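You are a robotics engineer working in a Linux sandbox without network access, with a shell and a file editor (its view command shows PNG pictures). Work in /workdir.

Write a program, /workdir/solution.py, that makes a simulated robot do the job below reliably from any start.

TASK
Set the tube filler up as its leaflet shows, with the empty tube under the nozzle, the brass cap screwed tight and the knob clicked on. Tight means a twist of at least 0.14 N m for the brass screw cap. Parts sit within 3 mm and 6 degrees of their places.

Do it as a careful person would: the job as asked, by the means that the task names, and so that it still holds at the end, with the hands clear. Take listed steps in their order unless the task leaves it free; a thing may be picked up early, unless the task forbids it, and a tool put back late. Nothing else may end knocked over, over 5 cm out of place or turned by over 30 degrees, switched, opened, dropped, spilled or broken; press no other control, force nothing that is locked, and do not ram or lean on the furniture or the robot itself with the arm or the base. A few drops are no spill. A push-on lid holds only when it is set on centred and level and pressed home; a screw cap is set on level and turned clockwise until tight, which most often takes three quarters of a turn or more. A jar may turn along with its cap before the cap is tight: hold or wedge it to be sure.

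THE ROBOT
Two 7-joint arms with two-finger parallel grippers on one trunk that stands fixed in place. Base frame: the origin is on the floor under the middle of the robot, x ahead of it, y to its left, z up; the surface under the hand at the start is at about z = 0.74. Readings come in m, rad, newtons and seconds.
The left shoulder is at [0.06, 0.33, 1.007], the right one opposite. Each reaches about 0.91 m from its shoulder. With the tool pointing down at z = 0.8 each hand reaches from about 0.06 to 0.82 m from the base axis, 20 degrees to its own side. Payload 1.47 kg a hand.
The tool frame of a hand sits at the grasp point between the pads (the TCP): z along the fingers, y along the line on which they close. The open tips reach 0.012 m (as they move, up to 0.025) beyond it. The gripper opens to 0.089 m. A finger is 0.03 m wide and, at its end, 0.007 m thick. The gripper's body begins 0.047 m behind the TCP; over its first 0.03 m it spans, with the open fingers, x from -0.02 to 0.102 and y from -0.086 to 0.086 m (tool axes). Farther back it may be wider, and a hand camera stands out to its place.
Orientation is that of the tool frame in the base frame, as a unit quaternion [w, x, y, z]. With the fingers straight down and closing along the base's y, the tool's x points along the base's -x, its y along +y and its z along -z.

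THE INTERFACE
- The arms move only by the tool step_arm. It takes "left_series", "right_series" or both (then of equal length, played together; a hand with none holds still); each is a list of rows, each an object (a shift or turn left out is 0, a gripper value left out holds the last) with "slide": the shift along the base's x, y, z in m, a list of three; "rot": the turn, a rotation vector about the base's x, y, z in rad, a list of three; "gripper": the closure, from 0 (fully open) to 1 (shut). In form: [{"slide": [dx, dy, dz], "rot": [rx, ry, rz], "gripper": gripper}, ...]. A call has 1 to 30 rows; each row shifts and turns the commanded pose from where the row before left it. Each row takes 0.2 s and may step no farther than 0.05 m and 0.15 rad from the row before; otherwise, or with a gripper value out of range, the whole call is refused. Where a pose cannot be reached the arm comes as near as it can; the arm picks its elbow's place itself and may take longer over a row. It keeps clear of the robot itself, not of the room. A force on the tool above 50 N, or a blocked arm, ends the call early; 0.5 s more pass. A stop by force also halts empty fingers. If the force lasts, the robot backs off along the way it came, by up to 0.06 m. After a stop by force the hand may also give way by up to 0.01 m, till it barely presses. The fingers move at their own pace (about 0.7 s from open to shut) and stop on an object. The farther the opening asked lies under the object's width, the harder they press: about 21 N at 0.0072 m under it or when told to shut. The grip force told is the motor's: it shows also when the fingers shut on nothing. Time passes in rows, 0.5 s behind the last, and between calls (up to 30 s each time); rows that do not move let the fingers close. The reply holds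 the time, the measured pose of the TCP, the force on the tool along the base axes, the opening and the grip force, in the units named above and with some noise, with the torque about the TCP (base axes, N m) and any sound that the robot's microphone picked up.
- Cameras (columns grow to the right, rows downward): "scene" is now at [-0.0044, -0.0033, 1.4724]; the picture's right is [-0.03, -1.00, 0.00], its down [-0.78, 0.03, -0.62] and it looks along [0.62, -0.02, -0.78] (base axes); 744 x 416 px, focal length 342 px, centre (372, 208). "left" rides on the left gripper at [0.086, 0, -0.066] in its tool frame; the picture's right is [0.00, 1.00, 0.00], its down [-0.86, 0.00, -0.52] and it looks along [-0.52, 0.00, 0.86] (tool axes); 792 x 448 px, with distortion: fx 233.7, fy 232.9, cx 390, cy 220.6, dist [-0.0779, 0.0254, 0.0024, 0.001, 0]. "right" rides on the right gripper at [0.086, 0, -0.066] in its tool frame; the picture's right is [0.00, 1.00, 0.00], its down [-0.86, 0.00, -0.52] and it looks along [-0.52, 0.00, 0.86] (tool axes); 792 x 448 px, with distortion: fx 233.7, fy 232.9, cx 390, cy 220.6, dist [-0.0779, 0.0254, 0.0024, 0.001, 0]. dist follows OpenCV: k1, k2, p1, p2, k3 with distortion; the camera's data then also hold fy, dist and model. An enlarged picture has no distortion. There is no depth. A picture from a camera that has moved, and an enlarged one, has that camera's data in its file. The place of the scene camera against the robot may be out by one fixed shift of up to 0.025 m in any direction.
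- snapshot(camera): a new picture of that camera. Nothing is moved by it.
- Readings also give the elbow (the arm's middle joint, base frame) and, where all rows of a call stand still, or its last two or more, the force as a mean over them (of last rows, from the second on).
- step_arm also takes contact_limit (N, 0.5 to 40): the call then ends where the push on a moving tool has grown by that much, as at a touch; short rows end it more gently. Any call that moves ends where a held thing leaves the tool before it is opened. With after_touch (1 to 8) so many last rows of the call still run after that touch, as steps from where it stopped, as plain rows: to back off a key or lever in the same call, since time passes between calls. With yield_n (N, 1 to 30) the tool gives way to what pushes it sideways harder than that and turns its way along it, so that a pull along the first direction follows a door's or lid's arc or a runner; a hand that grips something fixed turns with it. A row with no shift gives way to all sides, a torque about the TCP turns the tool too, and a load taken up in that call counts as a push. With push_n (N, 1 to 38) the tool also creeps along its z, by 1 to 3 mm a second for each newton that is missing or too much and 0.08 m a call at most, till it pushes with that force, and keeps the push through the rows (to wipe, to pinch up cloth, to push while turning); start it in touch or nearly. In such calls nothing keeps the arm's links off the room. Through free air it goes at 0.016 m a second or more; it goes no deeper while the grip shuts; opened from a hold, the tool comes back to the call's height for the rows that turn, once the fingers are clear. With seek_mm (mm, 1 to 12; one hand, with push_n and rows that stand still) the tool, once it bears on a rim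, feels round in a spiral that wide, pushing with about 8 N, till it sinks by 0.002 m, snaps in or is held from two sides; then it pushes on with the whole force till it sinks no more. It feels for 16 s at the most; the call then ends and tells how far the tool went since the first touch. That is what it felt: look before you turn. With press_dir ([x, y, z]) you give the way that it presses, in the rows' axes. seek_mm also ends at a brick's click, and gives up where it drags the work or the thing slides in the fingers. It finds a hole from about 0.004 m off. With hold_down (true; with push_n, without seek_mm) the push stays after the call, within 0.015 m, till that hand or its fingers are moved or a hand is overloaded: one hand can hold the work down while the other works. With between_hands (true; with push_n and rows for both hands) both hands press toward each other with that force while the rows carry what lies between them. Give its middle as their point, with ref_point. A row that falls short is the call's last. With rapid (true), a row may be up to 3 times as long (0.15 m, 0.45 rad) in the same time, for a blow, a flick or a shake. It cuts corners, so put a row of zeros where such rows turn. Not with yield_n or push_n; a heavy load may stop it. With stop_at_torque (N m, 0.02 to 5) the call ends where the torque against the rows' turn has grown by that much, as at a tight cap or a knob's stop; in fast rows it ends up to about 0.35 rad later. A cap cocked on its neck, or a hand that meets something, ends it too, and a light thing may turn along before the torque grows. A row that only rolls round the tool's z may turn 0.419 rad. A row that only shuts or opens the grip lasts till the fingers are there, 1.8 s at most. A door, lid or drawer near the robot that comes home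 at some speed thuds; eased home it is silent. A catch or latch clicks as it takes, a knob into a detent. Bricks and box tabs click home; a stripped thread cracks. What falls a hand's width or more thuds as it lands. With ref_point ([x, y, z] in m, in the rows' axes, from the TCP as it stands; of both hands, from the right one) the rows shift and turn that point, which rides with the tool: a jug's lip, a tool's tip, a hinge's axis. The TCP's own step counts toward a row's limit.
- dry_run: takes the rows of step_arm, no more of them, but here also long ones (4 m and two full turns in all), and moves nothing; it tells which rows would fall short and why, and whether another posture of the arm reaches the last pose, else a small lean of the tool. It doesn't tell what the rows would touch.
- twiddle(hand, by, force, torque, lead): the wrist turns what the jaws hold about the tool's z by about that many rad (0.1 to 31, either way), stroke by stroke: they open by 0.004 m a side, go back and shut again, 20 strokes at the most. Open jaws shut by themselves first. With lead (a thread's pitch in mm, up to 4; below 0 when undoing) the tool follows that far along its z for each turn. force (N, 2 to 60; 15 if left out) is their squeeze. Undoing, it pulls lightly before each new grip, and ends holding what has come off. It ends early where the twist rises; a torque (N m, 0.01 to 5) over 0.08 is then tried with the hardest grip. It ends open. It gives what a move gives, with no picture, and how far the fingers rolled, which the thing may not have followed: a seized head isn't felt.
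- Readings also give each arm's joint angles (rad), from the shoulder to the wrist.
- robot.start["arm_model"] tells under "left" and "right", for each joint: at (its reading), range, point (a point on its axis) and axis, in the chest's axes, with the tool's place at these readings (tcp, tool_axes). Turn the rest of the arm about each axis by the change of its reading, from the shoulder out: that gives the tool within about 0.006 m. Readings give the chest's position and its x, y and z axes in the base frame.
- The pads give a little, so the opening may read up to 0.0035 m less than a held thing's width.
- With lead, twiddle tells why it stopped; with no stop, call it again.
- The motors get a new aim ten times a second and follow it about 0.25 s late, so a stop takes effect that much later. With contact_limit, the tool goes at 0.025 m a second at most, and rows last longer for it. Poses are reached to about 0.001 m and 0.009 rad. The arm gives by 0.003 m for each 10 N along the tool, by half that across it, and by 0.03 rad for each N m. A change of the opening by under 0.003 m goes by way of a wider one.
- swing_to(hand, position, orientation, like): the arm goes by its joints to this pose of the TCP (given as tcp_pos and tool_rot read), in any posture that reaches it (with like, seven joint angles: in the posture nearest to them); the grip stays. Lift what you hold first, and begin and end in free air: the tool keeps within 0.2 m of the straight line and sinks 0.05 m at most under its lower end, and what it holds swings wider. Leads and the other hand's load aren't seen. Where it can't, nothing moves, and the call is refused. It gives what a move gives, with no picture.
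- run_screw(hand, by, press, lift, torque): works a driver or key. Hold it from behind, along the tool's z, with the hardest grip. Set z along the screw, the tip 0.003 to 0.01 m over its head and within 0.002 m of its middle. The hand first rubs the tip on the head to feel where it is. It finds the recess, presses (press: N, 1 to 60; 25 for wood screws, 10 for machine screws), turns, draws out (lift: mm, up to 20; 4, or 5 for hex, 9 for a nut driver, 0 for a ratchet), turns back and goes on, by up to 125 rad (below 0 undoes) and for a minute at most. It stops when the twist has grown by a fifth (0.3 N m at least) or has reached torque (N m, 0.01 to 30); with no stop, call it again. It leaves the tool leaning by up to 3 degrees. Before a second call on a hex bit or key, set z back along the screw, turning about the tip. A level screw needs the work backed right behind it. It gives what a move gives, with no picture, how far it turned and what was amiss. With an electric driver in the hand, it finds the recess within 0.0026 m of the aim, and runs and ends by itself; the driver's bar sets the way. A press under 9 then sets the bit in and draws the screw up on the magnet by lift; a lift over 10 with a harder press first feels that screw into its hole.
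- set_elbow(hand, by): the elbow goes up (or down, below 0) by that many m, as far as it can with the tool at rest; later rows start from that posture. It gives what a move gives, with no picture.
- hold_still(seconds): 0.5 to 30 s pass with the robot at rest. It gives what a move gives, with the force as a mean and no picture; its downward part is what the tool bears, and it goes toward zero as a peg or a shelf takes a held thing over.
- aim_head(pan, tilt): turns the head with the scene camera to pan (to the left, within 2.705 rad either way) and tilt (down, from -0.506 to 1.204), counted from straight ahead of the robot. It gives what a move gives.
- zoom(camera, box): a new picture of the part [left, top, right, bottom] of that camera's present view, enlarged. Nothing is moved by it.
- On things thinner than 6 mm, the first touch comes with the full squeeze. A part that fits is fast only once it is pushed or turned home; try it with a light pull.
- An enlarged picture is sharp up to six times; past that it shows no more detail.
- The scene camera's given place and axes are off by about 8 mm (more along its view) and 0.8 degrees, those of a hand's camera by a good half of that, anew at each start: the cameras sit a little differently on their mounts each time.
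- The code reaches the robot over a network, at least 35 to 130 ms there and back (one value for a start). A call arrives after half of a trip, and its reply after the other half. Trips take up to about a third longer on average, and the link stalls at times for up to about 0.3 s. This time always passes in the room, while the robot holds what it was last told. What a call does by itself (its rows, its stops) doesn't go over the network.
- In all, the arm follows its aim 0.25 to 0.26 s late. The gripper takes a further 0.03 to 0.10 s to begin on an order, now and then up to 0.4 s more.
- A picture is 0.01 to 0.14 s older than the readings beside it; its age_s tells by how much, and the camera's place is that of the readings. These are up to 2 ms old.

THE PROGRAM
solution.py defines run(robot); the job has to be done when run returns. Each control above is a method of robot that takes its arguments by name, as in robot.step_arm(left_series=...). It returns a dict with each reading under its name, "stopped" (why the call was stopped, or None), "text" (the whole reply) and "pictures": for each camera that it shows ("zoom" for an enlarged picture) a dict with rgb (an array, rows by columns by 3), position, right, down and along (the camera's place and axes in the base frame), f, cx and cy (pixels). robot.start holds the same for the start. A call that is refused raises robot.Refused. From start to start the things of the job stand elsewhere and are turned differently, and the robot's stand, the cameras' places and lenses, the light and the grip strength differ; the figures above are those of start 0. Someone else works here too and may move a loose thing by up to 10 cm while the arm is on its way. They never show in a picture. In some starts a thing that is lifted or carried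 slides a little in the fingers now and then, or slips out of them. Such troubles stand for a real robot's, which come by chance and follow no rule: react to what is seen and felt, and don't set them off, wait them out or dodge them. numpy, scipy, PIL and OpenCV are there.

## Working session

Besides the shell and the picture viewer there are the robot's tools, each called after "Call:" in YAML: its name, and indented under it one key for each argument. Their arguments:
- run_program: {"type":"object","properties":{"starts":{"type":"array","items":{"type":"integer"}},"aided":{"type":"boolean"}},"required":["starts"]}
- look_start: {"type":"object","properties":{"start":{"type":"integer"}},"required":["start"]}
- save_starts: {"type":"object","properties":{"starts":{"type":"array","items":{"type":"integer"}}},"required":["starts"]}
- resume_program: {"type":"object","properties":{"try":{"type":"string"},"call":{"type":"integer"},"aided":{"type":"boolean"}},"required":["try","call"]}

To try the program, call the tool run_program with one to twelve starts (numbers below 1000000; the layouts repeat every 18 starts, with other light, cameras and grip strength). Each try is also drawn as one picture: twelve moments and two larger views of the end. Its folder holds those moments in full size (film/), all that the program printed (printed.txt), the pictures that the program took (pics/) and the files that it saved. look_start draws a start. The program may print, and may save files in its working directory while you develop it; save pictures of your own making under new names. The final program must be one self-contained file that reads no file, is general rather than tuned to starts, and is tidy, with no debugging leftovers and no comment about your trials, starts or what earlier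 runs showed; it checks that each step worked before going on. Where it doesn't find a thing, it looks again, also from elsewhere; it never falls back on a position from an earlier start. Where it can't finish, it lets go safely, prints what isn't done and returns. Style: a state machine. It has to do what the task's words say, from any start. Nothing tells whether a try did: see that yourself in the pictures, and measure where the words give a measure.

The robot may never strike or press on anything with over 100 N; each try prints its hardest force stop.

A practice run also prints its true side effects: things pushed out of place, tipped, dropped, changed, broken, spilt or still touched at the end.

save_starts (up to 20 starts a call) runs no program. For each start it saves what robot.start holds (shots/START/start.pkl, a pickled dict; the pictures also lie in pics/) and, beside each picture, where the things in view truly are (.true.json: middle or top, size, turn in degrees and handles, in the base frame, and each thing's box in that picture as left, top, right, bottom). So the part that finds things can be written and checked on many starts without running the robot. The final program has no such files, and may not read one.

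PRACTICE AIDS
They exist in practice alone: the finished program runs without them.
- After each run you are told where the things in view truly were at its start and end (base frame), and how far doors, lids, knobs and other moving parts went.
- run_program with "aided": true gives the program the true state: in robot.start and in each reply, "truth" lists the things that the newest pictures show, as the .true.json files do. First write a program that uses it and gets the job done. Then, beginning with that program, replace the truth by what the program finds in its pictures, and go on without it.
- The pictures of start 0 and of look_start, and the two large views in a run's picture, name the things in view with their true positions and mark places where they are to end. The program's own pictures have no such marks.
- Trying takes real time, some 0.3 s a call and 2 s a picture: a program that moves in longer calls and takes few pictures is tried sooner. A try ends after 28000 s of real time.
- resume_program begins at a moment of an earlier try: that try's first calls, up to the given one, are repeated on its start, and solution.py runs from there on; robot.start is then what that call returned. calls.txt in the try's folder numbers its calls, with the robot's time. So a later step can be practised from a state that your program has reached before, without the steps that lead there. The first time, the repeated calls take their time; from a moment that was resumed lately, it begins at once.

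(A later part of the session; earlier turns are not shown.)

```bash
cd /workdir && cat src/a_head.py src/d_plan.py
```

```text
"""Sets the tube filler up as its leaflet shows.

The order is: socket, tube, yoke, nozzle, barrel, piston, screw cap, knob. Things are found by
matching their outlines to the edges in the pictures, and the cameras are calibrated on the
filler's base. A state machine (Job) takes each part from finding it to checking it in its place.
A pose is a pair (position, rotation matrix) in the base frame; shapes are given in mm.
"""
from collections import Counter
from dataclasses import dataclass, field
from functools import lru_cache
from itertools import product

import cv2
import numpy as np
from scipy import ndimage
from scipy.spatial import cKDTree
from scipy.spatial.transform import Rotation

MM = 1e-3
UP = np.array([0.0, 0.0, 1.0])
TABLE_Z = 0.74
WORK_AREA = (0.22, 0.90), (-0.50, 0.56)
MAPPED_WIDTH = 0.62
SIDE = {"left": 1, "right": -1}
WRIST = 0.247
FULL_GAP = 0.089
HOVER = 16 * MM
SQUEEZE = 9 * MM
CAP_TORQUE = 0.22
THREAD_PITCH_MM = 2.0


# ---------------------------------------------------------------- geometry

def turn(vector):
    return cv2.Rodrigues(np.asarray(vector, float))[0]


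def spin(angle):
    return turn(UP * angle)


def rotvec(matrix):
    return Rotation.from_matrix(matrix).as_rotvec()


def unit(v):
    v = np.asarray(v, float)
    return v / (np.linalg.norm(v, axis=-1, keepdims=True) + 1e-12)


def length(v):
    return float(np.linalg.norm(v))


def ramp(x, zero, one):
    return np.clip((x - zero) / (one - zero), 0, 1)


def compose(a, b):
    return a[0] + a[1] @ b[0], a[1] @ b[1]


def invert(a):
    return -a[1].T @ a[0], a[1].T


def shifted(pose, by):
    return pose[0] + by, pose[1]


def between(a, b, t):
    return a[0] + (b[0] - a[0]) * t, a[1] @ turn(rotvec(a[1].T @ b[1]) * t)


def placed(points, pose):
    return points @ pose[1].T + pose[0]


def angle_between(a, b):
    return float(np.arccos(np.clip(a @ b, -1, 1)))


def tilt_of(pose):
    return angle_between(pose[1][:, 2], UP)


def yaw_of(matrix):
    return float(np.arctan2(matrix[1, 0], matrix[0, 0]))


def wrap(angle):
    return (angle + np.pi) % (2 * np.pi) - np.pi


DOWN = np.diag([-1.0, 1.0, -1.0])
HAND_CAMERA = np.array([0.086, 0.0, -0.066]), turn([0, -0.5463, 0]) @ spin(np.pi / 2)


class Lathe:
    """A turned solid: its outline (r, z) from the foot up, and further circles on its faces.

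    The outline's corners listed in faint show no usable edge."""

    def __init__(self, outline, marks=(), at=(0, 0), faint=()):
        self.r, self.z = np.array(outline, float).T * MM
        self.z = self.z + np.arange(len(self.z)) * 1e-9
        self.circles = np.array([c for i, c in enumerate(outline) if i not in faint] + list(marks)) * MM
        self.at = np.array([at[0], at[1], 0]) * MM
        self.low = self.at + (-self.r.max(), -self.r.max(), self.z[0])
        self.high = self.at + (self.r.max(), self.r.max(), self.z[-1])

    def inside(self, points, grow):
        p = points - self.at
        radii = [np.interp(p[..., 2] + s * grow, self.z, self.r, left=-1, right=-1) for s in (1, -1)]
        radius = np.minimum(*radii) if grow < 0 else np.maximum(*radii)
        return np.hypot(p[..., 0], p[..., 1]) < radius + grow

    def edges(self, eye, n):
        """Points and tangents of the circles, and of the contour as seen from eye."""
        eye = eye - self.at
        a = np.arange(n) * 2 * np.pi / n
        ring = np.c_[np.cos(a), np.sin(a), 0 * a]
        points, tangents, valid = [], [], []
        for r, z in self.circles:
            every = 1 if r > 8 * MM else 2
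            points.append(r * ring[::every] + UP * z)
            tangents.append(np.cross(UP, ring[::every]))
            valid.append(np.ones(len(points[-1]), bool))
        for r0, z0, r1, z1 in zip(self.r, self.z, self.r[1:], self.z[1:]):
            count = int(min(z1 - z0, 0.06) / 0.1 * n)
            c = (r0 + (r1 - r0) / (z1 - z0) * (eye[2] - z0)) / max(np.hypot(eye[0], eye[1]), 1e-6)
            for s in (1, -1) if count else ():
                b = np.arctan2(eye[1], eye[0]) + s * np.arccos(np.clip(c, -1, 1))
                p0, p1 = (np.array([r * np.cos(b), r * np.sin(b), z]) for r, z in ((r0, z0), (r1, z1)))
                points.append(p0 + (np.arange(count)[:, None] + 0.5) / count * (p1 - p0))
                tangents.append(np.tile(unit(p1 - p0), (count, 1)))
                valid.append(np.full(count, abs(c) < 1))
        return np.vstack(points) + self.at, np.vstack(tangents), np.concatenate(valid)

    def skin(self):
        """Points all over the surface, a few mm apart."""
        r, z = np.r_[0, self.r, 0], np.r_[self.z[0], self.z, self.z[-1]]
        rings = []
        for i in range(len(r) - 1):
            for t in np.arange(0, 1, 4 * MM / max(np.hypot(r[i + 1] - r[i], z[i + 1] - z[i]), 4 * MM)):
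                radius = r[i] + t * (r[i + 1] - r[i])
                a = np.linspace(0, 2 * np.pi, int(radius * 1800) + 1, endpoint=False)
                rings.append(np.c_[radius * np.cos(a), radius * np.sin(a), 0 * a + z[i] + t * (z[i + 1] - z[i])])
        return np.vstack(rings) + self.at


class Block:
    """A box between two corners, with circles (x, y, r) on its top."""

    def __init__(self, low, high, marks=(), foot_shows=True):
        self.low, self.high = np.minimum(low, high) * MM, np.maximum(low, high) * MM
        self.marks = np.array(marks, float).reshape(-1, 3) * MM
        self.levels = (self.high[2], self.low[2]) if foot_shows else (self.high[2],)
        self.corners = np.array(list(product(*zip(self.low, self.high))))

    def inside(self, points, grow):
        return np.all((points > self.low - grow) & (points < self.high + grow), axis=-1)

    def distance(self, points):
        d = np.maximum(self.low - points, points - self.high)
        return np.linalg.norm(np.maximum(d, 0), axis=-1) + np.minimum(d.max(axis=-1), 0)

    def edges(self, eye, n):
        points, tangents = [], []
        t = np.linspace(0.06, 0.94, n // 2)
        for z in self.levels:
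            for i in (0, 1):
                for side in (self.low, self.high):
                    p = np.full((len(t), 3), z)
                    p[:, i] = self.low[i] + t * (self.high[i] - self.low[i])
                    p[:, 1 - i] = side[1 - i]
                    points.append(p)
                    tangents.append(np.tile(np.eye(3)[i], (len(t), 1)))
        a = np.arange(n // 2) * 4 * np.pi / n
        for x, y, r in self.marks:
            points.append(np.c_[x + r * np.cos(a), y + r * np.sin(a), self.high[2] + 0 * a])
            tangents.append(np.c_[-np.sin(a), np.cos(a), 0 * a])
        points = np.vstack(points)
        return points, np.vstack(tangents), np.ones(len(points), bool)

    def skin(self):
        axes = [np.linspace(a, b, int((b - a) / (4 * MM)) + 2) for a, b in zip(self.low, self.high)]
        points = np.stack(np.meshgrid(*axes), -1).reshape(-1, 3)
        return points[~self.inside(points, -1e-6)]


def edges(solids, pose, eye, n):
    p, R = pose
    points, tangents, valid = (np.concatenate(x) for x in zip(*(s.edges((eye - p) @ R, n) for s in solids)))
    return points @ R.T + p, tangents @ R.T, valid


SIGHT_STEPS = np.r_[np.arange(0.5, 8, 0.5), np.arange(8, 260, 3.0)] * MM


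def hidden(points, eye, solids, pose, grow):
    """Which points lie behind these solids, as seen from eye."""
    p, R = pose
    points, eye = (points - p) @ R, (eye - p) @ R
    toward, far = unit(eye - points), np.linalg.norm(eye - points, axis=1, keepdims=True)
    out = np.zeros(len(points), bool)
    for solid in solids:
        aside = np.linalg.norm(np.cross((solid.low + solid.high) / 2 - points, toward), axis=1)
        near = ~out & (aside < length(solid.high - solid.low) / 2 + MM)
        rays = points[near, None] + toward[near, None] * np.minimum(SIGHT_STEPS, far[near] - 0.005)[..., None]
        out[near] = solid.inside(rays, grow).any(axis=1)
    return out


def finger_reach(gap):
    """How far the finger tips lie beyond the TCP at this opening."""
    return float(np.interp(gap / MM, [10, 32, 46, 56, 70, 89], [25.1, 24.7, 23.4, 22.0, 18.8, 12.0])) * MM


@lru_cache(maxsize=64)
def fingers(gap):
    """The two fingers with their links, in the tool frame."""
    y, tip = gap / 2 / MM, finger_reach(gap) / MM
    return [Block((-x, s * y0, tip - z0), (x, s * y1, tip - z1)) for s in (1, -1) for x, y0, y1, z0, z1 in (
        (15, y, y + 7, 7, 0), (15, y, y + 13, 42, 7), (10, y, y + 22, 56, 40), (8, y, y + 43, 92, 52))]


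HAND_BODY = [Block((-22, -50, -100), (22, 50, -47)), Block((-36, -50, -160), (36, 50, -100)),
             Block((-42, -42, -300), (42, 42, -160)), Block((-56, -18, -135), (-22, 18, -82))]
CAMERA_BODY = [Block((22, -16, -108), (118, 16, -58)), Block((25, -8, -140), (90, 8, -85))]


# ---------------------------------------------------------------- the kit

@dataclass(eq=False)
class Thing:
    """A shape, with z up from its foot. For the parts to be fitted, in mm and degrees:

    width: across the grip; grips: heights of the points that the fingers may pinch, the best first;
    bites: how far the finger tips may reach past that point;
    entry, seat: height of the foot above the base's foot where it can first touch, and when home;
    ledge: the least height above its seat at which it can hang on an edge;
    rests: the tilts at which it lies steadily on the bench;
    coloured: the heights between which it shows its colour."""
    name: str
    colour: str
    solids: list
    width: float = 0
    grips: tuple = ()
    bites: tuple = ()
    entry: float = 0
    seat: float = 0
    ledge: float = 0
    rests: tuple = (0,)
    coloured: tuple = (0, np.inf)
    skin: np.ndarray = field(init=False)
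    core: np.ndarray = field(init=False)

    def __post_init__(self):
        for size in ("width", "grips", "bites", "entry", "seat", "ledge", "coloured"):
            setattr(self, size, np.multiply(getattr(self, size), MM))
        self.rests = np.radians(self.rests)
        self.skin = np.vstack([s.skin() for s in self.solids])
        self.box = Block(self.skin.min(0) / MM, self.skin.max(0) / MM)
        self.height = float(self.skin[:, 2].max())
        self.radius = float(np.linalg.norm(self.skin[:, :2], axis=1).max())
        self.round = isinstance(self.solids[0], Lathe)
        points = np.random.default_rng(0).uniform(self.skin.min(0), self.skin.max(0), (4000, 3))
        points = points[(points[:, 2] > self.coloured[0]) & (points[:, 2] < self.coloured[1])]
        self.core = points[self.solids[0].inside(points, -1.5 * MM)][:24]

    def middle(self, pose):
        return placed(UP * self.height / 2, pose)

    def lowest(self, pose):
        return float(placed(self.skin, pose)[:, 2].min())

    def holds(self, points, pose, grow):
        """Which of the points lie inside the thing."""
        points = placed(points, invert(pose))
        return np.any([solid.inside(points, grow) for solid in self.solids], axis=0)

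    def distance(self, points, pose):
        """How far the nearest of the points is from the box or cylinder round the thing, if within 3 cm."""
        points = placed(points, invert(pose))
        points = points[self.box.inside(points, 0.03)]
        if self.round:
            points = np.c_[np.hypot(points[:, 0], points[:, 1]), 0 * points[:, 1], points[:, 2]]
        return self.box.distance(points).min(initial=0.03)

    def upended(self, pose):
        return compose(pose, (UP * self.height, turn([np.pi, 0, 0])))

    def resting(self, R, level):
        """The pose with this rotation that rests on a level, with the middle over x = y = 0."""
        return UP * (level - (self.skin @ R[2]).min()) - R[:, 2] * (1, 1, 0) * self.height / 2, R

    def stances(self, level, tilts):
        """The resting poses at these tilts, turned every way that makes a difference."""
        turns = [(tilt, yaw) for tilt in tilts for yaw in (
            np.arange(0, 2 * np.pi if self is RACK else np.pi, 0.1) if not self.round
            else np.arange(0, 2 * np.pi, np.pi / 12) if np.sin(tilt) > 0.1 else [0])]
        return [self.resting(spin(yaw) @ turn([0, tilt, 0]), level) for tilt, yaw in turns]


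POSTS = [Lathe([(7, 12), (7, 108), (4, 108), (4, 119), (3, 120)], at=(0, y), faint=(0, 2, 3)) for y in (55, -55)]
BASE = Thing("base", "red", [Block((-49.8, -79.8, 0), (49.8, 79.8, 11.7), foot_shows=False),
                             Lathe([(21.7, 12), (21.7, 20)], [(16.7, 20)], faint=(0,)), *POSTS])
BOLT_HEADS = np.vstack([Lathe([(6, 12), (6, 15)], at=at).skin() for at in product((38, -38), (68, -68))])
RACK = Thing("rack", "wood", [Block((-21.8, -57.8, 0), (21.8, 57.8, 33.6), [(0, -28, 12.8), (0, 32, 11)])])
BATTENS = Thing("battens", "wood", [Block((-28, 32, 0), (28, 40, 12)), Block((-28, -40, 0), (28, -32, 12)),
                                    Block((-5, -32, 0), (5, 32, 4))])
SOCKET = Thing("tube socket", "black", [Lathe([(15, 0), (16, 1), (16, 40.8), (15, 42)], [(11.1, 42)], faint=(0,))],
               width=32, grips=(29, 12), bites=(11, 6, 2), entry=20, seat=14, ledge=5.6, rests=(0, 90, 180))
TUBE = Thing("empty tube", "pale", [Lathe(
    [(7.2, 0), (7.2, 11), (6, 12), (10, 15.7), (10, 82)], [(10, 32.7), (10, 58.1), (10, 68.8)], faint=(1, 2))],
    width=20, grips=(62, 74, 45, 27), bites=(13, 5, 0), entry=56, seat=19, ledge=20, rests=(90,), coloured=(17, 57))
YOKE = Thing("yoke", "red", [Block((-24, -68, 0), (24, 68, 8), [(0, 55, 4.5), (0, -55, 4.5), (0, 0, 12.5)])],
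             width=48, grips=(4,), bites=(10, 2.4), entry=120, seat=108, ledge=6)
NOZZLE = Thing("brass nozzle", "brass", [Lathe(
    [(3, 0), (4.5, 14), (12, 18.5), (12, 26), (26, 26), (26, 32), (19.65, 32), (19.65, 39.3), (18.3, 40.6)],
    faint=(1, 3))], width=52, grips=(29,), bites=(10, 5, 2), entry=116, seat=90, ledge=7, rests=(48.5, 90, 180))
BARREL = Thing("steel barrel", "pale", [Lathe([(23, 0), (23, 62)], [(20.4, 62), (20.4, 0)])],
               width=46, grips=(36, 50, 14), bites=(12, 5), entry=131, seat=122, ledge=7, rests=(0, 90, 180))
PISTON = Thing("piston", "pale", [Lathe(
    [(18.6, 0), (19.6, 1), (19.6, 13), (18.6, 14), (6, 14), (6, 81), (4.8, 82)], faint=(0, 3))],
    width=12, grips=(70, 45), bites=(13, 5, 0), entry=184, seat=130.7, ledge=30, rests=(0, 101.3))
CAP = Thing("brass screw cap", "brass", [Lathe(
    [(27.8, 0), (27.8, 13.8), (26.9, 14.9)], [(6.4, 14.9), (23.5, 0)], faint=(1,))],
    width=56, grips=(7.5,), bites=(5, 2), entry=213, seat=178.7, ledge=5.3, rests=(0, 90, 180))
KNOB = Thing("palm knob", "black", [Lathe(
    [(11, 0), (11, 7.2), (18, 12), (18, 20.9), (15, 24)], [(6.2, 0)], faint=(1,))],
    width=36, grips=(16.5,), bites=(11, 4.5), entry=213, seat=201, ledge=5, rests=(0, 59.7, 90, 180))
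PARTS = [SOCKET, TUBE, YOKE, NOZZLE, BARREL, PISTON, CAP, KNOB]
RACK_HOLES = [(np.array([0, y, 4]) * MM, np.eye(3)) for y in (32, -28)]
YOKE_STAND = 12 * MM
CAP_TIGHT = 174.6 * MM
BORE_RADIUS = 11.1 * MM
THREAD_RIDGES = 52 * MM, 60.5 * MM, 2.5 * MM


# ---------------------------------------------------------------- planning
< truncated lines 344-558 >
...r)
                found.append((cost, hand, tool, unit(eye - target)))
        if not found:
            return []
        first = min(found, key=lambda f: f[0])
        second = min(found, key=lambda f: f[0] - min(angle_between(f[3], first[3]), 0.95) + 0.1 * (f[1] != first[1]))
        return [first[1:3], second[1:3]][:1 + (second is not first)]

    def approach(self, hand, part, relative, cloud):
        """The grasp at this tool pose in the part's frame, if the hand gets there."""
        arm, tool = self.body.arms[hand], compose(self.where[part], relative)
        over = backed_off(tool)
        if self.above_table(tool, part.width)[0] < 1.2 * MM:
            return None
        options = []
        for spare in (0.018, 0.009, 0.005):
            room = min(self.clearance(cloud, between(tool, over, t), part.width + spare) for t in (0, 0.3, 0.6, 1))
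            options += [(room, spare)] * bool(room > 1.2 * MM)
            if room > 0.012 or spare < 0.01 and not -MM < room <= 1.2 * MM:
                break
        if not options:
            return None
        room, spare = max(options, key=lambda o: min(o[0], 0.012) + 0.25 * o[1])
        q = arm.solve(tool)
        high = None if q is None else arm.solve(over)
        if high is None or np.abs(high - q).max() > 0.9:
            return None
        if self.clearance(cloud, tool, part.width, arm.forearm(q)) < MM:
            return None
        merit = ((min(room, 0.012) + 0.25 * spare) / MM - lean_cost(angle_between(tool[1][:, 2], -UP))
                 - posture_cost(q) - posture_cost(high) - 0.5 * abs(abs(q[6]) - 1.4)
                 - 3 * length(tool[0] - arm.shoulder))
        return Grasp(hand, tool, invert(relative), part.width + spare, merit)

    def grasps(self, part, lean, grips):
        """The grasps of the part where it is that lean by so much, at these heights on it."""
        pose = self.where[part]
        cloud = self.cloud(part, pose[0])
        for (yaw, pitch), hand, grip in product(bearings(part, pose, lean), SIDE, grips):
            if self.body.arms[hand].solve(compose(pose, holding(part, yaw, pitch, grip, 0))) is None:
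                continue
            asides = (0, 8 * MM, -8 * MM) if abs(np.sin(pitch)) + abs(lean) > 0.1 else (0,)
            for bite, aside in product(part.bites, asides):
                relative = holding(part, yaw, pitch, grip, bite, aside)
                palm = HAND_BODY[0].distance(placed(part.skin, invert(relative))).min()
                grasp = self.approach(hand, part, relative, cloud) if palm > 4 * MM else None
                if grasp:
                    grasp.merit += 0.9 * bite / MM - 0.15 * abs(aside) / MM
                    grasp.kind = hand, round(pitch, 2), grip, bite, aside, 0 if part.round else yaw
                    yield grasp

    def prospect(self, part, pose, cloud):
        """For a lying part: how well a hand could come in low from beyond its top end, to turn it upright."""
        up, merits = pose[1][2], [0]
        tool = compose(pose, holding(part, np.arctan2(-up[1], -up[0]), 0.8 - tilt_of(pose), part.grips[0], -0.01))
        for arm in self.body.arms.values():
            q = arm.solve(tool)
            if q is not None:
                room = self.clearance(cloud, tool, part.width + 0.018, arm.forearm(q))
                merits.append(min(room, 0.025) / MM - posture_cost(q))
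        return max(merits)

    def placing(self, hand, part, held, goal, drop, any_turn):
        """The best (merit, pose of the part) for lowering it by drop onto the goal; or None."""
        arm, cloud = self.body.arms[hand], self.cloud(part, goal[0])
        across = compose(goal, invert(held))[1][:, 1]
        square = yaw_of(self.where[BASE][1]) - np.arctan2(across[1], across[0]) if any_turn else 0
        middle, best = part.middle(goal), None
        for angle in square + np.arange(0, 2 * np.pi, np.pi / 12 if any_turn else np.pi):
            pose = middle + spin(angle) @ (goal[0] - middle), spin(angle) @ goal[1]
            tool = compose(pose, invert(held))
            room = min(self.clearance(cloud, tool, part.width) + 0.5 * MM,
                       self.clearance(cloud, tool, part.width + 0.012))
            q = arm.solve(tool) if room > 1.2 * MM else None
            high = None if q is None else arm.solve(shifted(tool, UP * drop))
            if high is None or np.abs(high - q).max() > 0.9:
                continue
            room = min(room, self.clearance(cloud, shifted(tool, UP * drop / 2), part.width + 0.012),
                       self.clearance(cloud, backed_off(tool), part.width + 0.012, arm.forearm(q)))
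            eye = compose(tool, HAND_CAMERA)[0] + UP * drop
            unseen = hidden(placed(part.core, pose) + UP * drop, eye, POSTS, self.where[BASE], 3 * MM).mean()
            merit = (min(room, 0.008) / MM - lean_cost(angle_between(tool[1][:, 2], -UP)) - posture_cost(q)
                     - posture_cost(high) - 0.4 * abs(q[6] - self.body.joints(hand)[6]) - 12 * unseen)
            if tilt_of(goal) > 1.2:
                merit += self.prospect(part, pose, cloud)
            if room > 1.2 * MM and (best is None or merit > best[0]):
                best = merit, pose
        return best

    def fitting(self, hand, part, held):
        """The best (merit, pose of the part) for fitting it as it is held; or None."""
        if angle_between(held[1][:, 2], -UP) > 1.3:
            return None
        return self.placing(hand, part, held, self.seat(part), part.entry - part.seat + HOVER, part.round)

    def free_spots(self, hand, part):
        """A few spots apart from each other where the part has room on the bench; new ones go before used ones."""
        spots, chosen = lattice((0.32, 0.62), (-0.36, 0.5), 0.03), []
        free = cKDTree(self.cloud(part)[::3, :2]).query(spots[:, :2])[0]
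        appeal = np.minimum(free, 0.13) - 0.2 * np.linalg.norm(spots - (0.46, 0.15 * SIDE[hand], 0), axis=1)
        for used in self.used_spots:
            appeal -= 0.04 * (np.linalg.norm(spots - used, axis=1) < 0.06)
        for i in np.argsort(-appeal):
            if free[i] > part.radius + 0.04 and all(length(spots[i] - spot) > 0.1 for spot in chosen):
                chosen.append(spots[i])
        return chosen[:4]

    def staging(self, hand, part, held, tilts):
        """The best (merit, pose of the part) for resting it on a free spot, at the least of these tilts; or None."""
        spots, hinge = self.free_spots(hand, part), unit(held[1][1] * (1, 1, 0))
        for tilt in tilts:
            found = []
            for spot, sign in product(spots, (1, -1) if np.sin(tilt) > 0.1 else (1,)):
                goal = shifted(part.resting(turn(hinge * sign * tilt), TABLE_Z), spot)
                if compose(goal, invert(held))[1][2, 2] < -0.15:
                    found.append(self.placing(hand, part, held, goal, 0.03, True))
            if any(found):
                merit, pose = max(filter(None, found), key=lambda f: f[0])
                return merit - 40 * tilt, pose
        return None

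    def plan(self, part, failed, to_fit=True):
        """The best grasp for fitting the part, else for resting it more upright or more in the open; or None.

        failed lists the tool's rotations in grasps that did not work."""
        tilt = tilt_of(self.where[part])
        tilts = part.rests[part.rests < tilt + 0.9]
        leans = sorted(np.r_[-0.55, np.arange(-0.45, 1.4, 0.15)].round(2), key=abs)
        grasps = lru_cache(lambda lean, grips: sorted(self.grasps(part, lean, grips), key=lambda g: -g.merit))
        usual, others = tuple(part.grips[:1]), tuple(part.grips[1:])
        aims = [(lambda g: self.fitting(g.hand, part, g.held), usual, 0.16 + tilt / 2)] * to_fit + [
            (lambda g: self.staging(g.hand, part, g.held, tilts), grips, 0.16 + tilt) for grips in (usual, others)]
        for onward, grips, slack in aims:
            best, outcomes, limit = (-np.inf, None), {}, np.inf
            for lean in leans:
                if abs(lean) > limit or best[0] > 17 + 0.9 * part.bites[0] / MM:
                    break
                for grasp in grasps(lean, grips):
                    merit = grasp.merit - 6 * sum(max(1 - length(rotvec(grasp.tool[1].T @ R)), 0) for R in failed)
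                    if merit + 8 > best[0] and grasp.kind not in outcomes:
                        outcomes[grasp.kind] = onward(grasp)
                    if outcomes.get(grasp.kind) and merit + outcomes[grasp.kind][0] > best[0]:
                        best, limit = (merit + outcomes[grasp.kind][0], grasp), min(limit, abs(lean) + slack)
            if best[1]:
                return best[1]
        return None

    def finger_room(self, part, pose, cloud):
        """The most room that the hand has round the part at this pose, coming from about straight above."""
        return max(self.clearance(cloud, compose(pose, holding(part, yaw, pitch, grip, part.bites[-1])),
                                  part.width + 0.009)
                   for lean in (0, 0.6) for yaw, pitch in list(bearings(part, pose, lean))[::2]
                   for grip in part.grips[::2])

    def slides(self, part):
        """For each way in which the part can slide more into the open: (merit, shift), the best first."""
        pose = self.where[part]
        cloud, skin, axis = self.cloud(part, pose[0]), placed(part.skin, pose), pose[1][:, 2]
        tree, rolls = cKDTree(cloud), length(axis[:2]) > 0.5
        heading = np.arctan2(axis[1], axis[0]) if rolls else yaw_of(pose[1])
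        along_walls = yaw_of(self.where[BASE][1]) - heading + np.arange(4) * np.pi / 2

        def jam(shift):
            return np.array([part.holds(self.clutter - shift, pose, 0).sum()] + [
                thing.holds(skin + shift, at, -2 * MM).sum() for thing, at in self.where.items() if thing is not part])

        def openness(shift):
            near = cloud[np.linalg.norm(cloud - pose[0] - shift, axis=1) < 0.25]
            return (1.5 * np.clip(self.finger_room(part, shifted(pose, shift), near), -0.004, 0.012)
                    + 0.3 * min(tree.query(skin + shift)[0].min(), 0.025)) / MM

        found, jammed, open_now = [], jam(0), openness(0)
        for angle in np.r_[np.arange(0, 2 * np.pi, np.pi / 12), along_walls]:
            options = []
            for far in (0.005, 0.01, 0.015, *np.arange(0.02, 0.16, 0.01)):
                shift = spin(heading + angle)[:, 0] * far
                if np.any(jam(shift) > jammed + 3) or skin[:, 0].min() + shift[0] < WORK_AREA[0][0] + 0.08:
                    break
                gain = openness(shift) - max(open_now, 0)
                options.append((gain - 40 * abs(far - 0.03) - 14 * rolls * abs(np.sin(angle)), shift))
                if gain > 25:
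                    break
            found += sorted(options, key=lambda o: -o[0])[:1]
        return sorted(found, key=lambda f: -f[0])

    def pushes(self, part, shift):
        """(merit, hand, first and last tool pose) for each way to push the part by this shift with shut fingers."""
        pose, ahead = self.where[part], unit(shift)
        cloud, skin, across = self.cloud(part, pose[0]), placed(part.skin, pose), np.cross(UP, ahead)
        middle = part.middle(pose) * (1, 1, 0) + UP * part.lowest(pose)
        back = ((middle - skin) @ ahead).max()
        leans = [0 * UP] + [by * axis for axis in (ahead, across) for by in (0.15, -0.15, 0.35, -0.35, 0.55, -0.55)]
        for quarter, lean, height, aside in product(range(4), leans, (5, 10, 15), range(-20, 21, 4)):
            R = turn(lean) @ spin(np.arctan2(ahead[1], ahead[0]) + quarter * np.pi / 2) @ DOWN
            behind = back + (0.016 if quarter % 2 else 0.019)
            first = middle - ahead * behind + (UP * height + across * aside) * MM - R[:, 2] * finger_reach(0), R
            if min(self.clearance(points, first, 0) for points in (cloud, skin)) < 1.5 * MM:
                continue
            touch = next((by for by in np.arange(0, behind, 3 * MM)
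                          if self.clearance(skin, shifted(first, ahead * by), 0) < -MM), None)
            if touch is None:
                continue
            last = shifted(first, ahead * touch + shift)
            way = stations(through([backed_off(first), first, last, backed_off(last)])) + [first, last]
            room = min(self.clearance(cloud, tool, 0) for tool in way)
            for hand in SIDE if room > MM else ():
                joints = [self.body.arms[hand].solve(tool) for tool in (backed_off(first), first, last)]
                if all(q is not None for q in joints) and np.ptp(joints, axis=0).max() < 0.9:
                    cost = lean_cost(length(lean)) + max(map(posture_cost, joints)) + 0.3 * (height + abs(aside))
                    yield min(room, 0.006) / MM - cost, hand, first, last

    def plan_push(self, part, tried):
        """The best push that brings the part into the open, unlike those tried from the same spot; or None."""
        best = None
        for gain, shift in self.slides(part):
            gain -= 12 * sum(length(push.spot - self.where[part][0]) < 0.02 and unit(push.shift) @ unit(shift) > 0.85
                             for push in tried)
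            if not best or gain + 5 > best.merit:
                for merit, hand, first, last in self.pushes(part, shift):
                    if not best or gain + merit > best.merit:
                        best = Push(hand, first, last, self.where[part][0], shift, gain + merit)
        return best

    def neighbours(self, part, among):
        """Those of these things that stand within a finger's room of the part, the nearest first."""
        tree = cKDTree(placed(part.skin, self.where[part]))
        gaps = {thing: tree.query(placed(thing.skin, self.where[thing]))[0].min()
                for thing in among if thing in self.where and thing is not part}
        return sorted((thing for thing in gaps if gaps[thing] < 0.04), key=gaps.get)

    def cap_grasps(self):
        """The best pair of grasps: a nearly level one to hold the barrel, and one from above to turn the cap."""
        yaws, pairs = np.arange(0, 2 * np.pi, np.pi / 12), []
        for holder, turner in (("left", "right"), ("right", "left")):
            near = self.cloud(BARREL, self.where[BARREL][0])
            holds = [self.approach(holder, BARREL, holding(BARREL, yaw, 0.1 - np.pi / 2, 30 * MM, 11 * MM), near)
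                     for yaw in yaws]
            holds = [g for g in holds if g and g.tool[1][0, 2] > -0.1 and g.tool[1][1, 2] * SIDE[holder] < -0.3]
            near = self.cloud(CAP, self.where[CAP][0])
            turns = [self.approach(turner, CAP, holding(CAP, yaw, 0, CAP.grips[0], CAP.bites[0]), near) for yaw in yaws]
            if holds and any(turns):
                pairs.append([max(filter(None, grasps), key=lambda g: g.merit) for grasps in (holds, turns)])
        return max(pairs, key=lambda pair: pair[0].merit + pair[1].merit, default=None)
```

```bash
cd /workdir && sed -n 1,222p src/d_plan.py
```

```text
# ---------------------------------------------------------------- planning

@dataclass
class Grasp:
    """held is the part's pose in the tool frame, and taken what that was when the fingers closed;
    opening is the gap between the fingers beforehand, and lifted the tool's pose once the part is clear."""
    hand: str
    tool: tuple
    held: tuple
    opening: float
    merit: float
    kind: tuple = ()
    taken: tuple = ()
    lifted: tuple = ()


@dataclass
class Push:
    """The shut fingers go from the tool pose first to last, which moves the part at spot by shift."""
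    hand: str
    first: tuple
    last: tuple
    spot: np.ndarray
    shift: np.ndarray
    merit: float


def holding(part, yaw, pitch, grip, bite, aside=0.0):
    """The tool's pose in the part's frame; yaw and pitch count from a grip straight from above."""
    R = spin(yaw) @ turn([0, pitch, 0]) @ DOWN
    return UP * grip - R @ [aside, 0, finger_reach(part.width) - bite], R


def pinched(part, held):
    """The point of a held part that lies between the finger tips, in the tool frame."""
    points = placed(part.grips[:, None] * UP, held)
    return min(points, key=lambda point: length(point - UP * (finger_reach(part.width) - 6 * MM)))


def bearings(part, pose, lean):
    """The (yaw, pitch) of the grips that lean by so much (above 0: the camera is on the high side)."""
    up, tilt = pose[1][2], tilt_of(pose)
    first = np.arctan2(up[1], up[0]) if np.sin(tilt) > 0.02 else -yaw_of(pose[1])
    for yaw in first + np.arange(0, 2 * np.pi, np.pi / 12) if part.round else (np.pi / 2, -np.pi / 2):
        if not part.round or abs(np.sin(yaw - first) * np.sin(tilt)) < 0.55:
            yield yaw, wrap(np.arctan2(np.sin(tilt) * np.cos(yaw - first), np.cos(tilt)) + lean)


def backed_off(tool):
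    return shifted(tool, -tool[1][:, 2] * 0.05 + UP * 0.02)


def lean_cost(lean):
    return 14 * abs(lean) + 8 * lean ** 2


def posture_cost(q):
    return 4 * max(abs(q[6]) - 2.2, 0) + 4 * max(abs(q[4]) - 2.2, 0) + 5 * max(1.0 - q[3], 0) + 8 * max(0.6 - q[5], 0)


UNMAPPED = np.vstack([lattice((0.3, 1.0), (MAPPED_WIDTH, 1.0), 0.025) * (1, side, 0) + UP * (TABLE_Z + 0.16)
                      for side in SIDE.values()])


class Room:
    """Where the things stand, and how much room that leaves for a hand."""

    def __init__(self, body):
        self.body = body
        self.where = {}
        self.clutter = np.zeros((0, 3))
        self.used_spots = []

    def seat(self, part):
        return shifted(self.where[BASE], UP * part.seat)

    def blockers(self, without=None):
        return [(thing.solids, pose) for thing, pose in self.where.items() if thing is not without]

    def cloud(self, without=None, near=None):
        """Points on all that a hand has to keep clear of; the bench beyond the map counts as filled."""
        things = [placed(thing.skin, pose) for thing, pose in self.where.items() if thing is not without]
        points = np.vstack([UNMAPPED, self.clutter, placed(BOLT_HEADS, self.where[BASE]), *things])
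        return points if near is None else points[np.linalg.norm(points - near, axis=1) < 0.36]

    def above_table(self, tool, gap):
        """How far the finger tips, and the rest of the hand, are from the table."""
        return [(np.vstack([b.corners for b in blocks]) @ tool[1][2]).min() + tool[0][2] - TABLE_Z
                for blocks in (fingers(gap), HAND_BODY + CAMERA_BODY)]

    def clearance(self, cloud, tool, gap, forearm=()):
        """The least distance of the hand from the cloud, up to 3 cm; -1 where it would meet the table."""
        tips, rest = self.above_table(tool, gap)
        if tips < 1.2 * MM or rest < 8 * MM:
            return -1
        x, y, z = tool[1].T @ (cloud - tool[0]).T
        near = (x > -0.09) & (x < 0.15) & (abs(y) < 0.12) & (z < 0.06)
        x, y, z, least = x[near], abs(y[near]), z[near], 0.03
        for block in fingers(gap)[:4] + HAND_BODY + CAMERA_BODY:
            low, high = block.low - least, block.high + least
            near = (z > low[2]) & (z < high[2]) & (x > low[0]) & (x < high[0]) & (y > low[1]) & (y < high[1])
            if near.any():
                least = min(least, block.distance(np.stack([x[near], y[near], z[near]], 1)).min())
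        for centre in forearm:
            high = cloud[cloud[:, 2] > centre[2] - 0.09]
            least = min(least, centre[2] - TABLE_Z - 0.07, np.linalg.norm(high - centre, axis=1).min(initial=1) - 0.06)
        return least

    def leeway(self, hand, tool, cloud, load):
        """The clearance of the arm and its load (part, held) at a tool pose."""
        arm = self.body.arms[hand]
        wrist_low = tool[0][2] - WRIST * tool[1][2, 2] < TABLE_Z + 0.3
        least = self.clearance(cloud, tool, self.body.gap(hand), arm.forearm(arm.solve(tool)) if wrist_low else ())
        if load:
            part, pose = load[0], compose(tool, load[1])
            least = min(least, part.lowest(pose) - TABLE_Z, part.distance(cloud, pose))
        return least

    def passage(self, hand, path, cloud, load):
        return min(self.leeway(hand, tool, cloud, load) for tool in stations(path))

    def lowered(self, hand, path, floor, cloud, load):
        """The path let down toward a floor as far as the things below allow, with one hump at the most."""
        poses, levels = stations(path), []
        for pose in poses:
            while pose[0][2] > floor + 0.01 and self.leeway(hand, shifted(pose, -UP * 0.015), cloud, load) > 0.025:
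                pose = shifted(pose, -UP * 0.015)
            levels.append(pose[0][2])
        levels = ndimage.grey_dilation(levels, structure=-0.04 * np.maximum(abs(np.arange(-8, 9)) - 1, 0))
        levels = np.minimum(np.maximum.accumulate(levels), np.maximum.accumulate(levels[::-1])[::-1])
        return through([shifted(pose, UP * min(z - pose[0][2], 0)) for pose, z in zip(poses, levels)])

    def raised(self, hand, pose, q, level):
        """The pose lifted to a level and drawn back as far as the reach asks, with its joint angles."""
        arm = self.body.arms[hand]
        back = unit((arm.shoulder - pose[0]) * (1, 1, 0))
        for by in np.arange(0, 0.2, 0.015):
            high = shifted(pose, UP * max(level - pose[0][2], 0) + back * by)
            joints = arm.solve_near(high, q)
            if joints is not None:
                return high, joints
        return pose, q

    def porch(self, hand, end, q, cloud, load):
        """The end of a way if the way up from it is free; else the nearest pose beside it where it is."""
        least = min(self.leeway(hand, end, cloud, load), 0.008) - 1.5 * MM
        level = max(placed(thing.skin, pose)[:, 2].max() for thing, pose in self.where.items()) + 0.06
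        for far, angle in [(0, 0), *product((0.015, 0.03, 0.05, 0.08), np.arange(0, 2 * np.pi, np.pi / 4))]:
            pose = shifted(end, spin(angle)[:, 0] * far)
            if self.body.arms[hand].solve_near(pose, q) is not None:
                rise = line(pose, self.raised(hand, pose, q, level)[0])
                if (self.passage(hand, rise, cloud, load) > (0.008 if far else least)
                        and self.passage(hand, line(end, pose), cloud, load) > least):
                    return pose
        return end

    def way(self, hand, goal, load=None):
        """Paths that lead up, across and down to the goal; and the room on them.

        A load is carried as low as the things on the bench allow."""
        arm, start, cloud = self.body.arms[hand], self.body.pose(hand), self.cloud()
        q_start, q_goal = self.body.joints(hand), arm.solve(goal)
        at_start, at_goal = (self.leeway(hand, end, cloud, load) for end in (start, goal))
        if q_goal is None or at_goal < -2 * MM:
            raise Trouble(f"the aim is out of the {hand} hand's reach")
        first, last = self.porch(hand, start, q_start, cloud, load), self.porch(hand, goal, q_goal, cloud, load)

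        def room_on(path, at_end):
            least = self.passage(hand, path, cloud, load)
            return least if least < min(at_end, 0.003) - 2 * MM else least + max(0.015, 0.025 - at_end)

        def by_way_of(across):
            rise, sink = line(first, across(0)), line(across(1), last)
            least = min(room_on(rise, at_start), self.passage(hand, across, cloud, load), room_on(sink, at_goal))
            return [line(start, first), rise, across, sink, line(last, goal)], least

        paths, room = None, 0
        for level in np.arange(max(start[0][2], goal[0][2]), 1.22, 0.03):
            q_up, q_down = self.raised(hand, first, q_start, level)[1], self.raised(hand, last, q_goal, level)[1]
            higher = by_way_of(lambda t, a=q_up, b=q_down: arm.chain(a + (b - a) * t)[0])
            if higher[1] > room + 2 * MM:
                paths, room = higher
            if room > 0.022:
                break
        if not paths:
            raise Trouble(f"there is no clear way for the {hand} hand")
        if load:
            low = by_way_of(self.lowered(hand, paths[2], min(start[0][2], goal[0][2]), cloud, load))
            if low[1] > min(room - MM, 0.02):
                paths, room = low
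        return paths, room if min(at_start, at_goal) > 2 * MM else 0

    def vantage(self, hand, target, distance, yaw, lean=0.0):
        """A tool pose whose camera faces the target, leaning outward as far as the reach asks; or None.

        The hand stays higher than any part that may stand there unknown."""
        arm, cloud = self.body.arms[hand], self.cloud()
        outward = np.cross(unit((target - arm.shoulder) * (1, 1, 0)), UP)
        for farther, more in product((0, 0.015, 0.03, 0.045, 0.07, 0.1, 0.15), (0, 0.15, 0.3, 0.45, 0.6)):
            R = turn(outward * (lean + more)) @ spin(yaw) @ DOWN
            tool = target - R @ (HAND_CAMERA[1][:, 2] * (distance + farther) + HAND_CAMERA[0]), R
            q = arm.solve(tool) if min(self.above_table(tool, 0)) > TUBE.height + 0.016 else None
            if q is not None and all(self.clearance(cloud, tool, gap, arm.forearm(q)) > 0.02
                                     for gap in (FULL_GAP, FULL_GAP / 2, 0)):
                return tool
        return None

    def outlooks(self, points, distance, without=None):
        """Up to two (hand, tool pose) for near and unhidden views of these points from different sides."""
        target, found = points.mean(0), []
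        for hand, yaw in product(SIDE, np.arange(0, 2 * np.pi, np.pi / 4)):
            tool = self.vantage(hand, target, distance, yaw)
            if tool is not None:
                eye = compose(tool, HAND_CAMERA)[0]
                behind = np.any([hidden(points, eye, *blocker, 0) for blocker in self.blockers(without)], axis=0)
                cost = behind.mean() + 3 * length(eye - target) + 0.2 * length(tool[0] - self.body.arms[hand].shoulder)
                found.append((cost, hand, tool, unit(eye - target)))
        if not found:
            return []
        first = min(found, key=lambda f: f[0])
```

```bash
cd /workdir && cat src/c_motion.py
```

```text
# ---------------------------------------------------------------- moving

STEP, TURN_STEP = 0.03, 0.11


class Trouble(Exception):
    """A step did not go as planned."""


class Kinematics:
    """The joints of one arm, to tell which poses it reaches with its elbow up."""

    def __init__(self, model, chest):
        self.at, self.range = np.array(model["at"]), np.array(model["range"])
        self.points = placed(np.array(model["point"]), chest)
        self.axes = unit(model["axis"]) @ chest[1].T
        axes = Rotation.from_matrix(np.array(model["tool_axes"]).T).as_matrix()
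        self.tool = compose(chest, (np.array(model["tcp"]), axes))
        self.shoulder = self.points[0]

    def chain(self, q):
        """The tool's pose, and each joint's place and axis."""
        pose, points, axes = (np.zeros(3), np.eye(3)), [], []
        for point, axis, angle in zip(self.points, self.axes, q - self.at):
            R = turn(axis * angle)
            points.append(pose[0] + pose[1] @ point)
            axes.append(pose[1] @ axis)
            pose = compose(pose, (point - R @ point, R))
        return compose(pose, self.tool), np.array(points), np.array(axes)

    def forearm(self, q):
        """Points along the forearm; none where there are no joint angles."""
        return () if q is None else np.linspace(*self.chain(q)[1][[5, 3]], 5)[:4]

    def solve_near(self, pose, q, free=(0, 1, 2, 3, 4, 5, 6)):
        """Joint angles near q for this tool pose, with the elbow not stretched; or None."""
        if length(pose[0] - WRIST * pose[1][:, 2] - self.shoulder) > 0.74:
            return None
        q, free = q.copy(), list(free)
        for _ in range(30):
            (p, R), points, axes = self.chain(q)
            miss = np.r_[pose[0] - p, 0.3 * rotvec(pose[1] @ R.T)]
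            if length(miss) < 2e-4:
                return q if q[3] > 0.6 else None
            J = np.c_[np.cross(axes, p - points), 0.3 * axes][free].T
            step = J.T @ np.linalg.solve(J @ J.T + 2e-4 * np.eye(6), miss)
            q[free] += step * min(1, 0.5 / np.abs(step).max())
        return None

    def solve(self, pose):
        """Joint angles for this tool pose, well within their ranges and not across the chest; or None."""
        out = pose[0] - 0.17 * pose[1][:, 2] - self.shoulder
        bearing = np.arctan2(out[1], out[0])
        if bearing * np.sign(self.shoulder[1]) < -1.1:
            return None
        q = np.array([self.axes[0, 2] * bearing, 0.3, 0, 1.5, 0, 1.2, 0])
        (_, R), _, axes = self.chain(q)
        x, y, z, w = Rotation.from_matrix(R.T @ pose[1]).as_quat()
        q[6] = np.sign(axes[6] @ R[:, 2]) * wrap(2 * np.arctan2(z, w))
        q = self.solve_near(pose, q, free=(0, 1, 3, 4, 5, 6))
        if q is None:
            return None
        q[[4, 6]] = wrap(q[[4, 6]])
        inside = np.all((q > self.range[:, 0] + 0.25) & (q < self.range[:, 1] - 0.25))
        return q if inside and q[3] > 0.65 and q[5] > 0.25 else None


def line(a, b):
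    """A straight path: it gives the tool's pose for t from 0 to 1."""
    return lambda t: between(a, b, t)


def strides(poses, step, turn_step):
    """How many steps it is from each pose to the next."""
    return [1e-9 + max(length(b[0] - a[0]) / step, length(rotvec(b[1] @ a[1].T)) / turn_step)
            for a, b in zip(poses, poses[1:])]


def paces(path, step, turn_step):
    """Into how many even steps a path has to be cut."""
    return int(np.ceil(8 * max(strides([path(t) for t in np.linspace(0, 1, 9)], step, turn_step))))


def stations(path):
    """Poses along a path, close enough together to check the room on it."""
    return [path(t) for t in np.linspace(0, 1, paces(path, 0.02, 0.2) + 1)]


def through(poses):
    """A path through these poses at an even pace."""
    marks = np.cumsum([0] + strides(poses, STEP, TURN_STEP))

    def path(t):
        at = np.interp(t * marks[-1], marks, np.arange(len(poses)))
        i = min(int(at), len(poses) - 2)
        return between(poses[i], poses[i + 1], at - i)

    return path


class Body:
    """The robot's arms and cameras, with the latest readings."""

    def __init__(self, robot):
        self.robot = robot
        self.readings = robot.start
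        chest = np.array(robot.start["chest position"]), np.array(robot.start["chest axes"]).T
        self.arms = {hand: Kinematics(robot.start["arm_model"][hand], chest) for hand in SIDE}
        self.lenses = dict(robot.start["pictures"])
        self.mounts = {camera: np.zeros(6) for camera in self.lenses}
        self.carried = {}
        self.heard = ""
        self.settled = False

    def call(self, name, **arguments):
        try:
            reply = getattr(self.robot, name)(**arguments)
        except self.robot.Refused as reason:
            raise Trouble(f"{name} was refused: {reason}") from None
        if "left_tcp_pos" in reply:
            self.readings = reply
            self.heard += str(reply.get("heard", ""))
            self.settled = name == "hold_still"
            for hand, part in list(self.carried.items()):
                if not self.grips(hand, part):
                    del self.carried[hand]
                    raise Trouble(f"the {part.name} slipped out of the {hand} hand")
        return reply

    def rest(self):
        if not self.settled:
            self.call("hold_still", seconds=0.5)

    def pose(self, hand):
        w, x, y, z = self.readings[hand + "_tool_rot"]
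        return np.array(self.readings[hand + "_tcp_pos"]), Rotation.from_quat([x, y, z, w]).as_matrix()

    def gap(self, hand):
        return self.readings[hand + "_finger_gap"]

    def grips(self, hand, part):
        return -4.5 * MM < self.gap(hand) - part.width < 3 * MM

    def squeezes(self, hand):
        return self.readings[hand + "_grasp_force"] > 2

    def clicked(self):
        return "snap" in self.heard or "click" in self.heard

    def joints(self, hand):
        return np.array(self.readings[hand + "_joint angles"])

    def weight(self, hand):
        """What the hand bears, in N."""
        return -self.call("hold_still", seconds=3.0)[hand + "_mean force"][2]

    def rows(self, hand, rows, **options):
        """Plays the rows; returns why they were stopped, or None."""
        for i in range(0, len(rows), 30):
            stopped = self.call("step_arm", **{hand + "_series": rows[i:i + 30]}, **options)["stopped"]
            if stopped:
                return stopped
        return None

    def grip(self, hand, gap):
        self.carried.pop(hand, None)
        self.rows(hand, [{"gripper": float(np.clip(1 - gap / FULL_GAP, 0, 1))}])

    def follow(self, hand, path, step=STEP, **options):
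        n = paces(path, step, TURN_STEP)
        t = np.r_[0.3, np.arange(1, n + 1) - 0.15, n] / n if n > 2 else np.arange(1, n + 1) / n
        poses = [self.pose(hand)] + [path(s) for s in t]
        return self.rows(hand, [{"slide": (b[0] - a[0]).tolist(), "rot": rotvec(b[1] @ a[1].T).tolist()}
                                for a, b in zip(poses, poses[1:])], **options)

    def glide(self, hand, goal, step=STEP, **options):
        return self.follow(hand, line(self.pose(hand), goal), step, **options)

    def feel(self, hand, goal, limit):
        """Goes slowly toward the goal; tells whether a touch of this force came first."""
        return "force" in (self.glide(hand, goal, 0.004, contact_limit=limit) or "")

    def miss(self, hand, goal):
        p, R = self.pose(hand)
        return max(length(goal[0] - p), 0.08 * length(rotvec(goal[1] @ R.T)))

    def move(self, hand, goal):
        """Glides through free air to the goal, and makes sure of being there."""
        for _ in range(4):
            if self.miss(hand, goal) < 4 * MM:
                return
            self.expect_free(hand, self.glide(hand, goal))
        raise Trouble(f"the {hand} hand does not reach its aim")

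    def travel(self, hand, paths, room):
        """Follows the paths; by feel where they leave little room."""
        caution = {"contact_limit": 4} if room < 0.012 else {}
        for path in paths:
            if self.miss(hand, path(1)) > 2 * MM:
                self.expect_free(hand, self.follow(hand, path, **caution))
                if self.miss(hand, path(1)) > 0.03:
                    raise Trouble(f"the {hand} hand fell short on its way")
                self.move(hand, path(1))

    @staticmethod
    def expect_free(hand, stopped):
        if stopped and "held thing" not in stopped:
            raise Trouble(f"the {hand} hand was {stopped}")

    def swing(self, hand, goal):
        """Goes to the goal by the joints, which brings the arm into its elbow-up posture."""
        x, y, z, w = Rotation.from_matrix(goal[1]).as_quat()
        self.call("swing_to", hand=hand, position=goal[0].tolist(), orientation=[w, x, y, z],
                  like=self.arms[hand].solve(goal).tolist())
        self.move(hand, goal)

    def aim_head(self, pan, tilt):
        self.call("aim_head", pan=pan, tilt=tilt)
        self.rest()
        self.lenses["scene"] = self.call("snapshot", camera="scene")["pictures"]["scene"]

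    def camera_pose(self, camera, picture):
        if camera in SIDE:
            return compose(self.pose(camera), HAND_CAMERA)
        axes = np.array([picture[k] for k in ("right", "down", "along")]).T
        return np.array(picture["position"]), Rotation.from_matrix(axes).as_matrix()

    def framing(self, camera, points, margin):
        """The part of the camera's view that takes in these points, with a margin round them."""
        lens = self.lenses[camera]
        size = np.array(lens["rgb"].shape[1::-1])
        points = np.vstack([np.asarray(points) + margin * np.array(d) for d in product((-1, 1), (-1, 1), (0,))])
        uv = View(lens, self.camera_pose(camera, lens), self.mounts[camera]).project(points)
        low, high = np.clip(uv.min(0), 0, size), np.clip(uv.max(0), 0, size)
        half = size * max(((high - low) / size).max(), 1 / 6) / 2
        middle = np.clip((low + high) / 2, half, size - half)
        return np.round(np.r_[middle - half, middle + half]).astype(int).tolist()

    def look(self, camera, points, margin=0.0):
        """An enlarged picture of these points."""
        if camera in SIDE:
            self.rest()
        return self.zoom(camera, self.framing(camera, points, margin))

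    def zoom(self, camera, box):
        picture = self.call("zoom", camera=camera, box=box)["pictures"]["zoom"]
        blockers = [(fingers(self.gap(camera)) + HAND_BODY, self.pose(camera))] if camera in SIDE else []
        return View(picture, self.camera_pose(camera, picture), self.mounts[camera], blockers)
```

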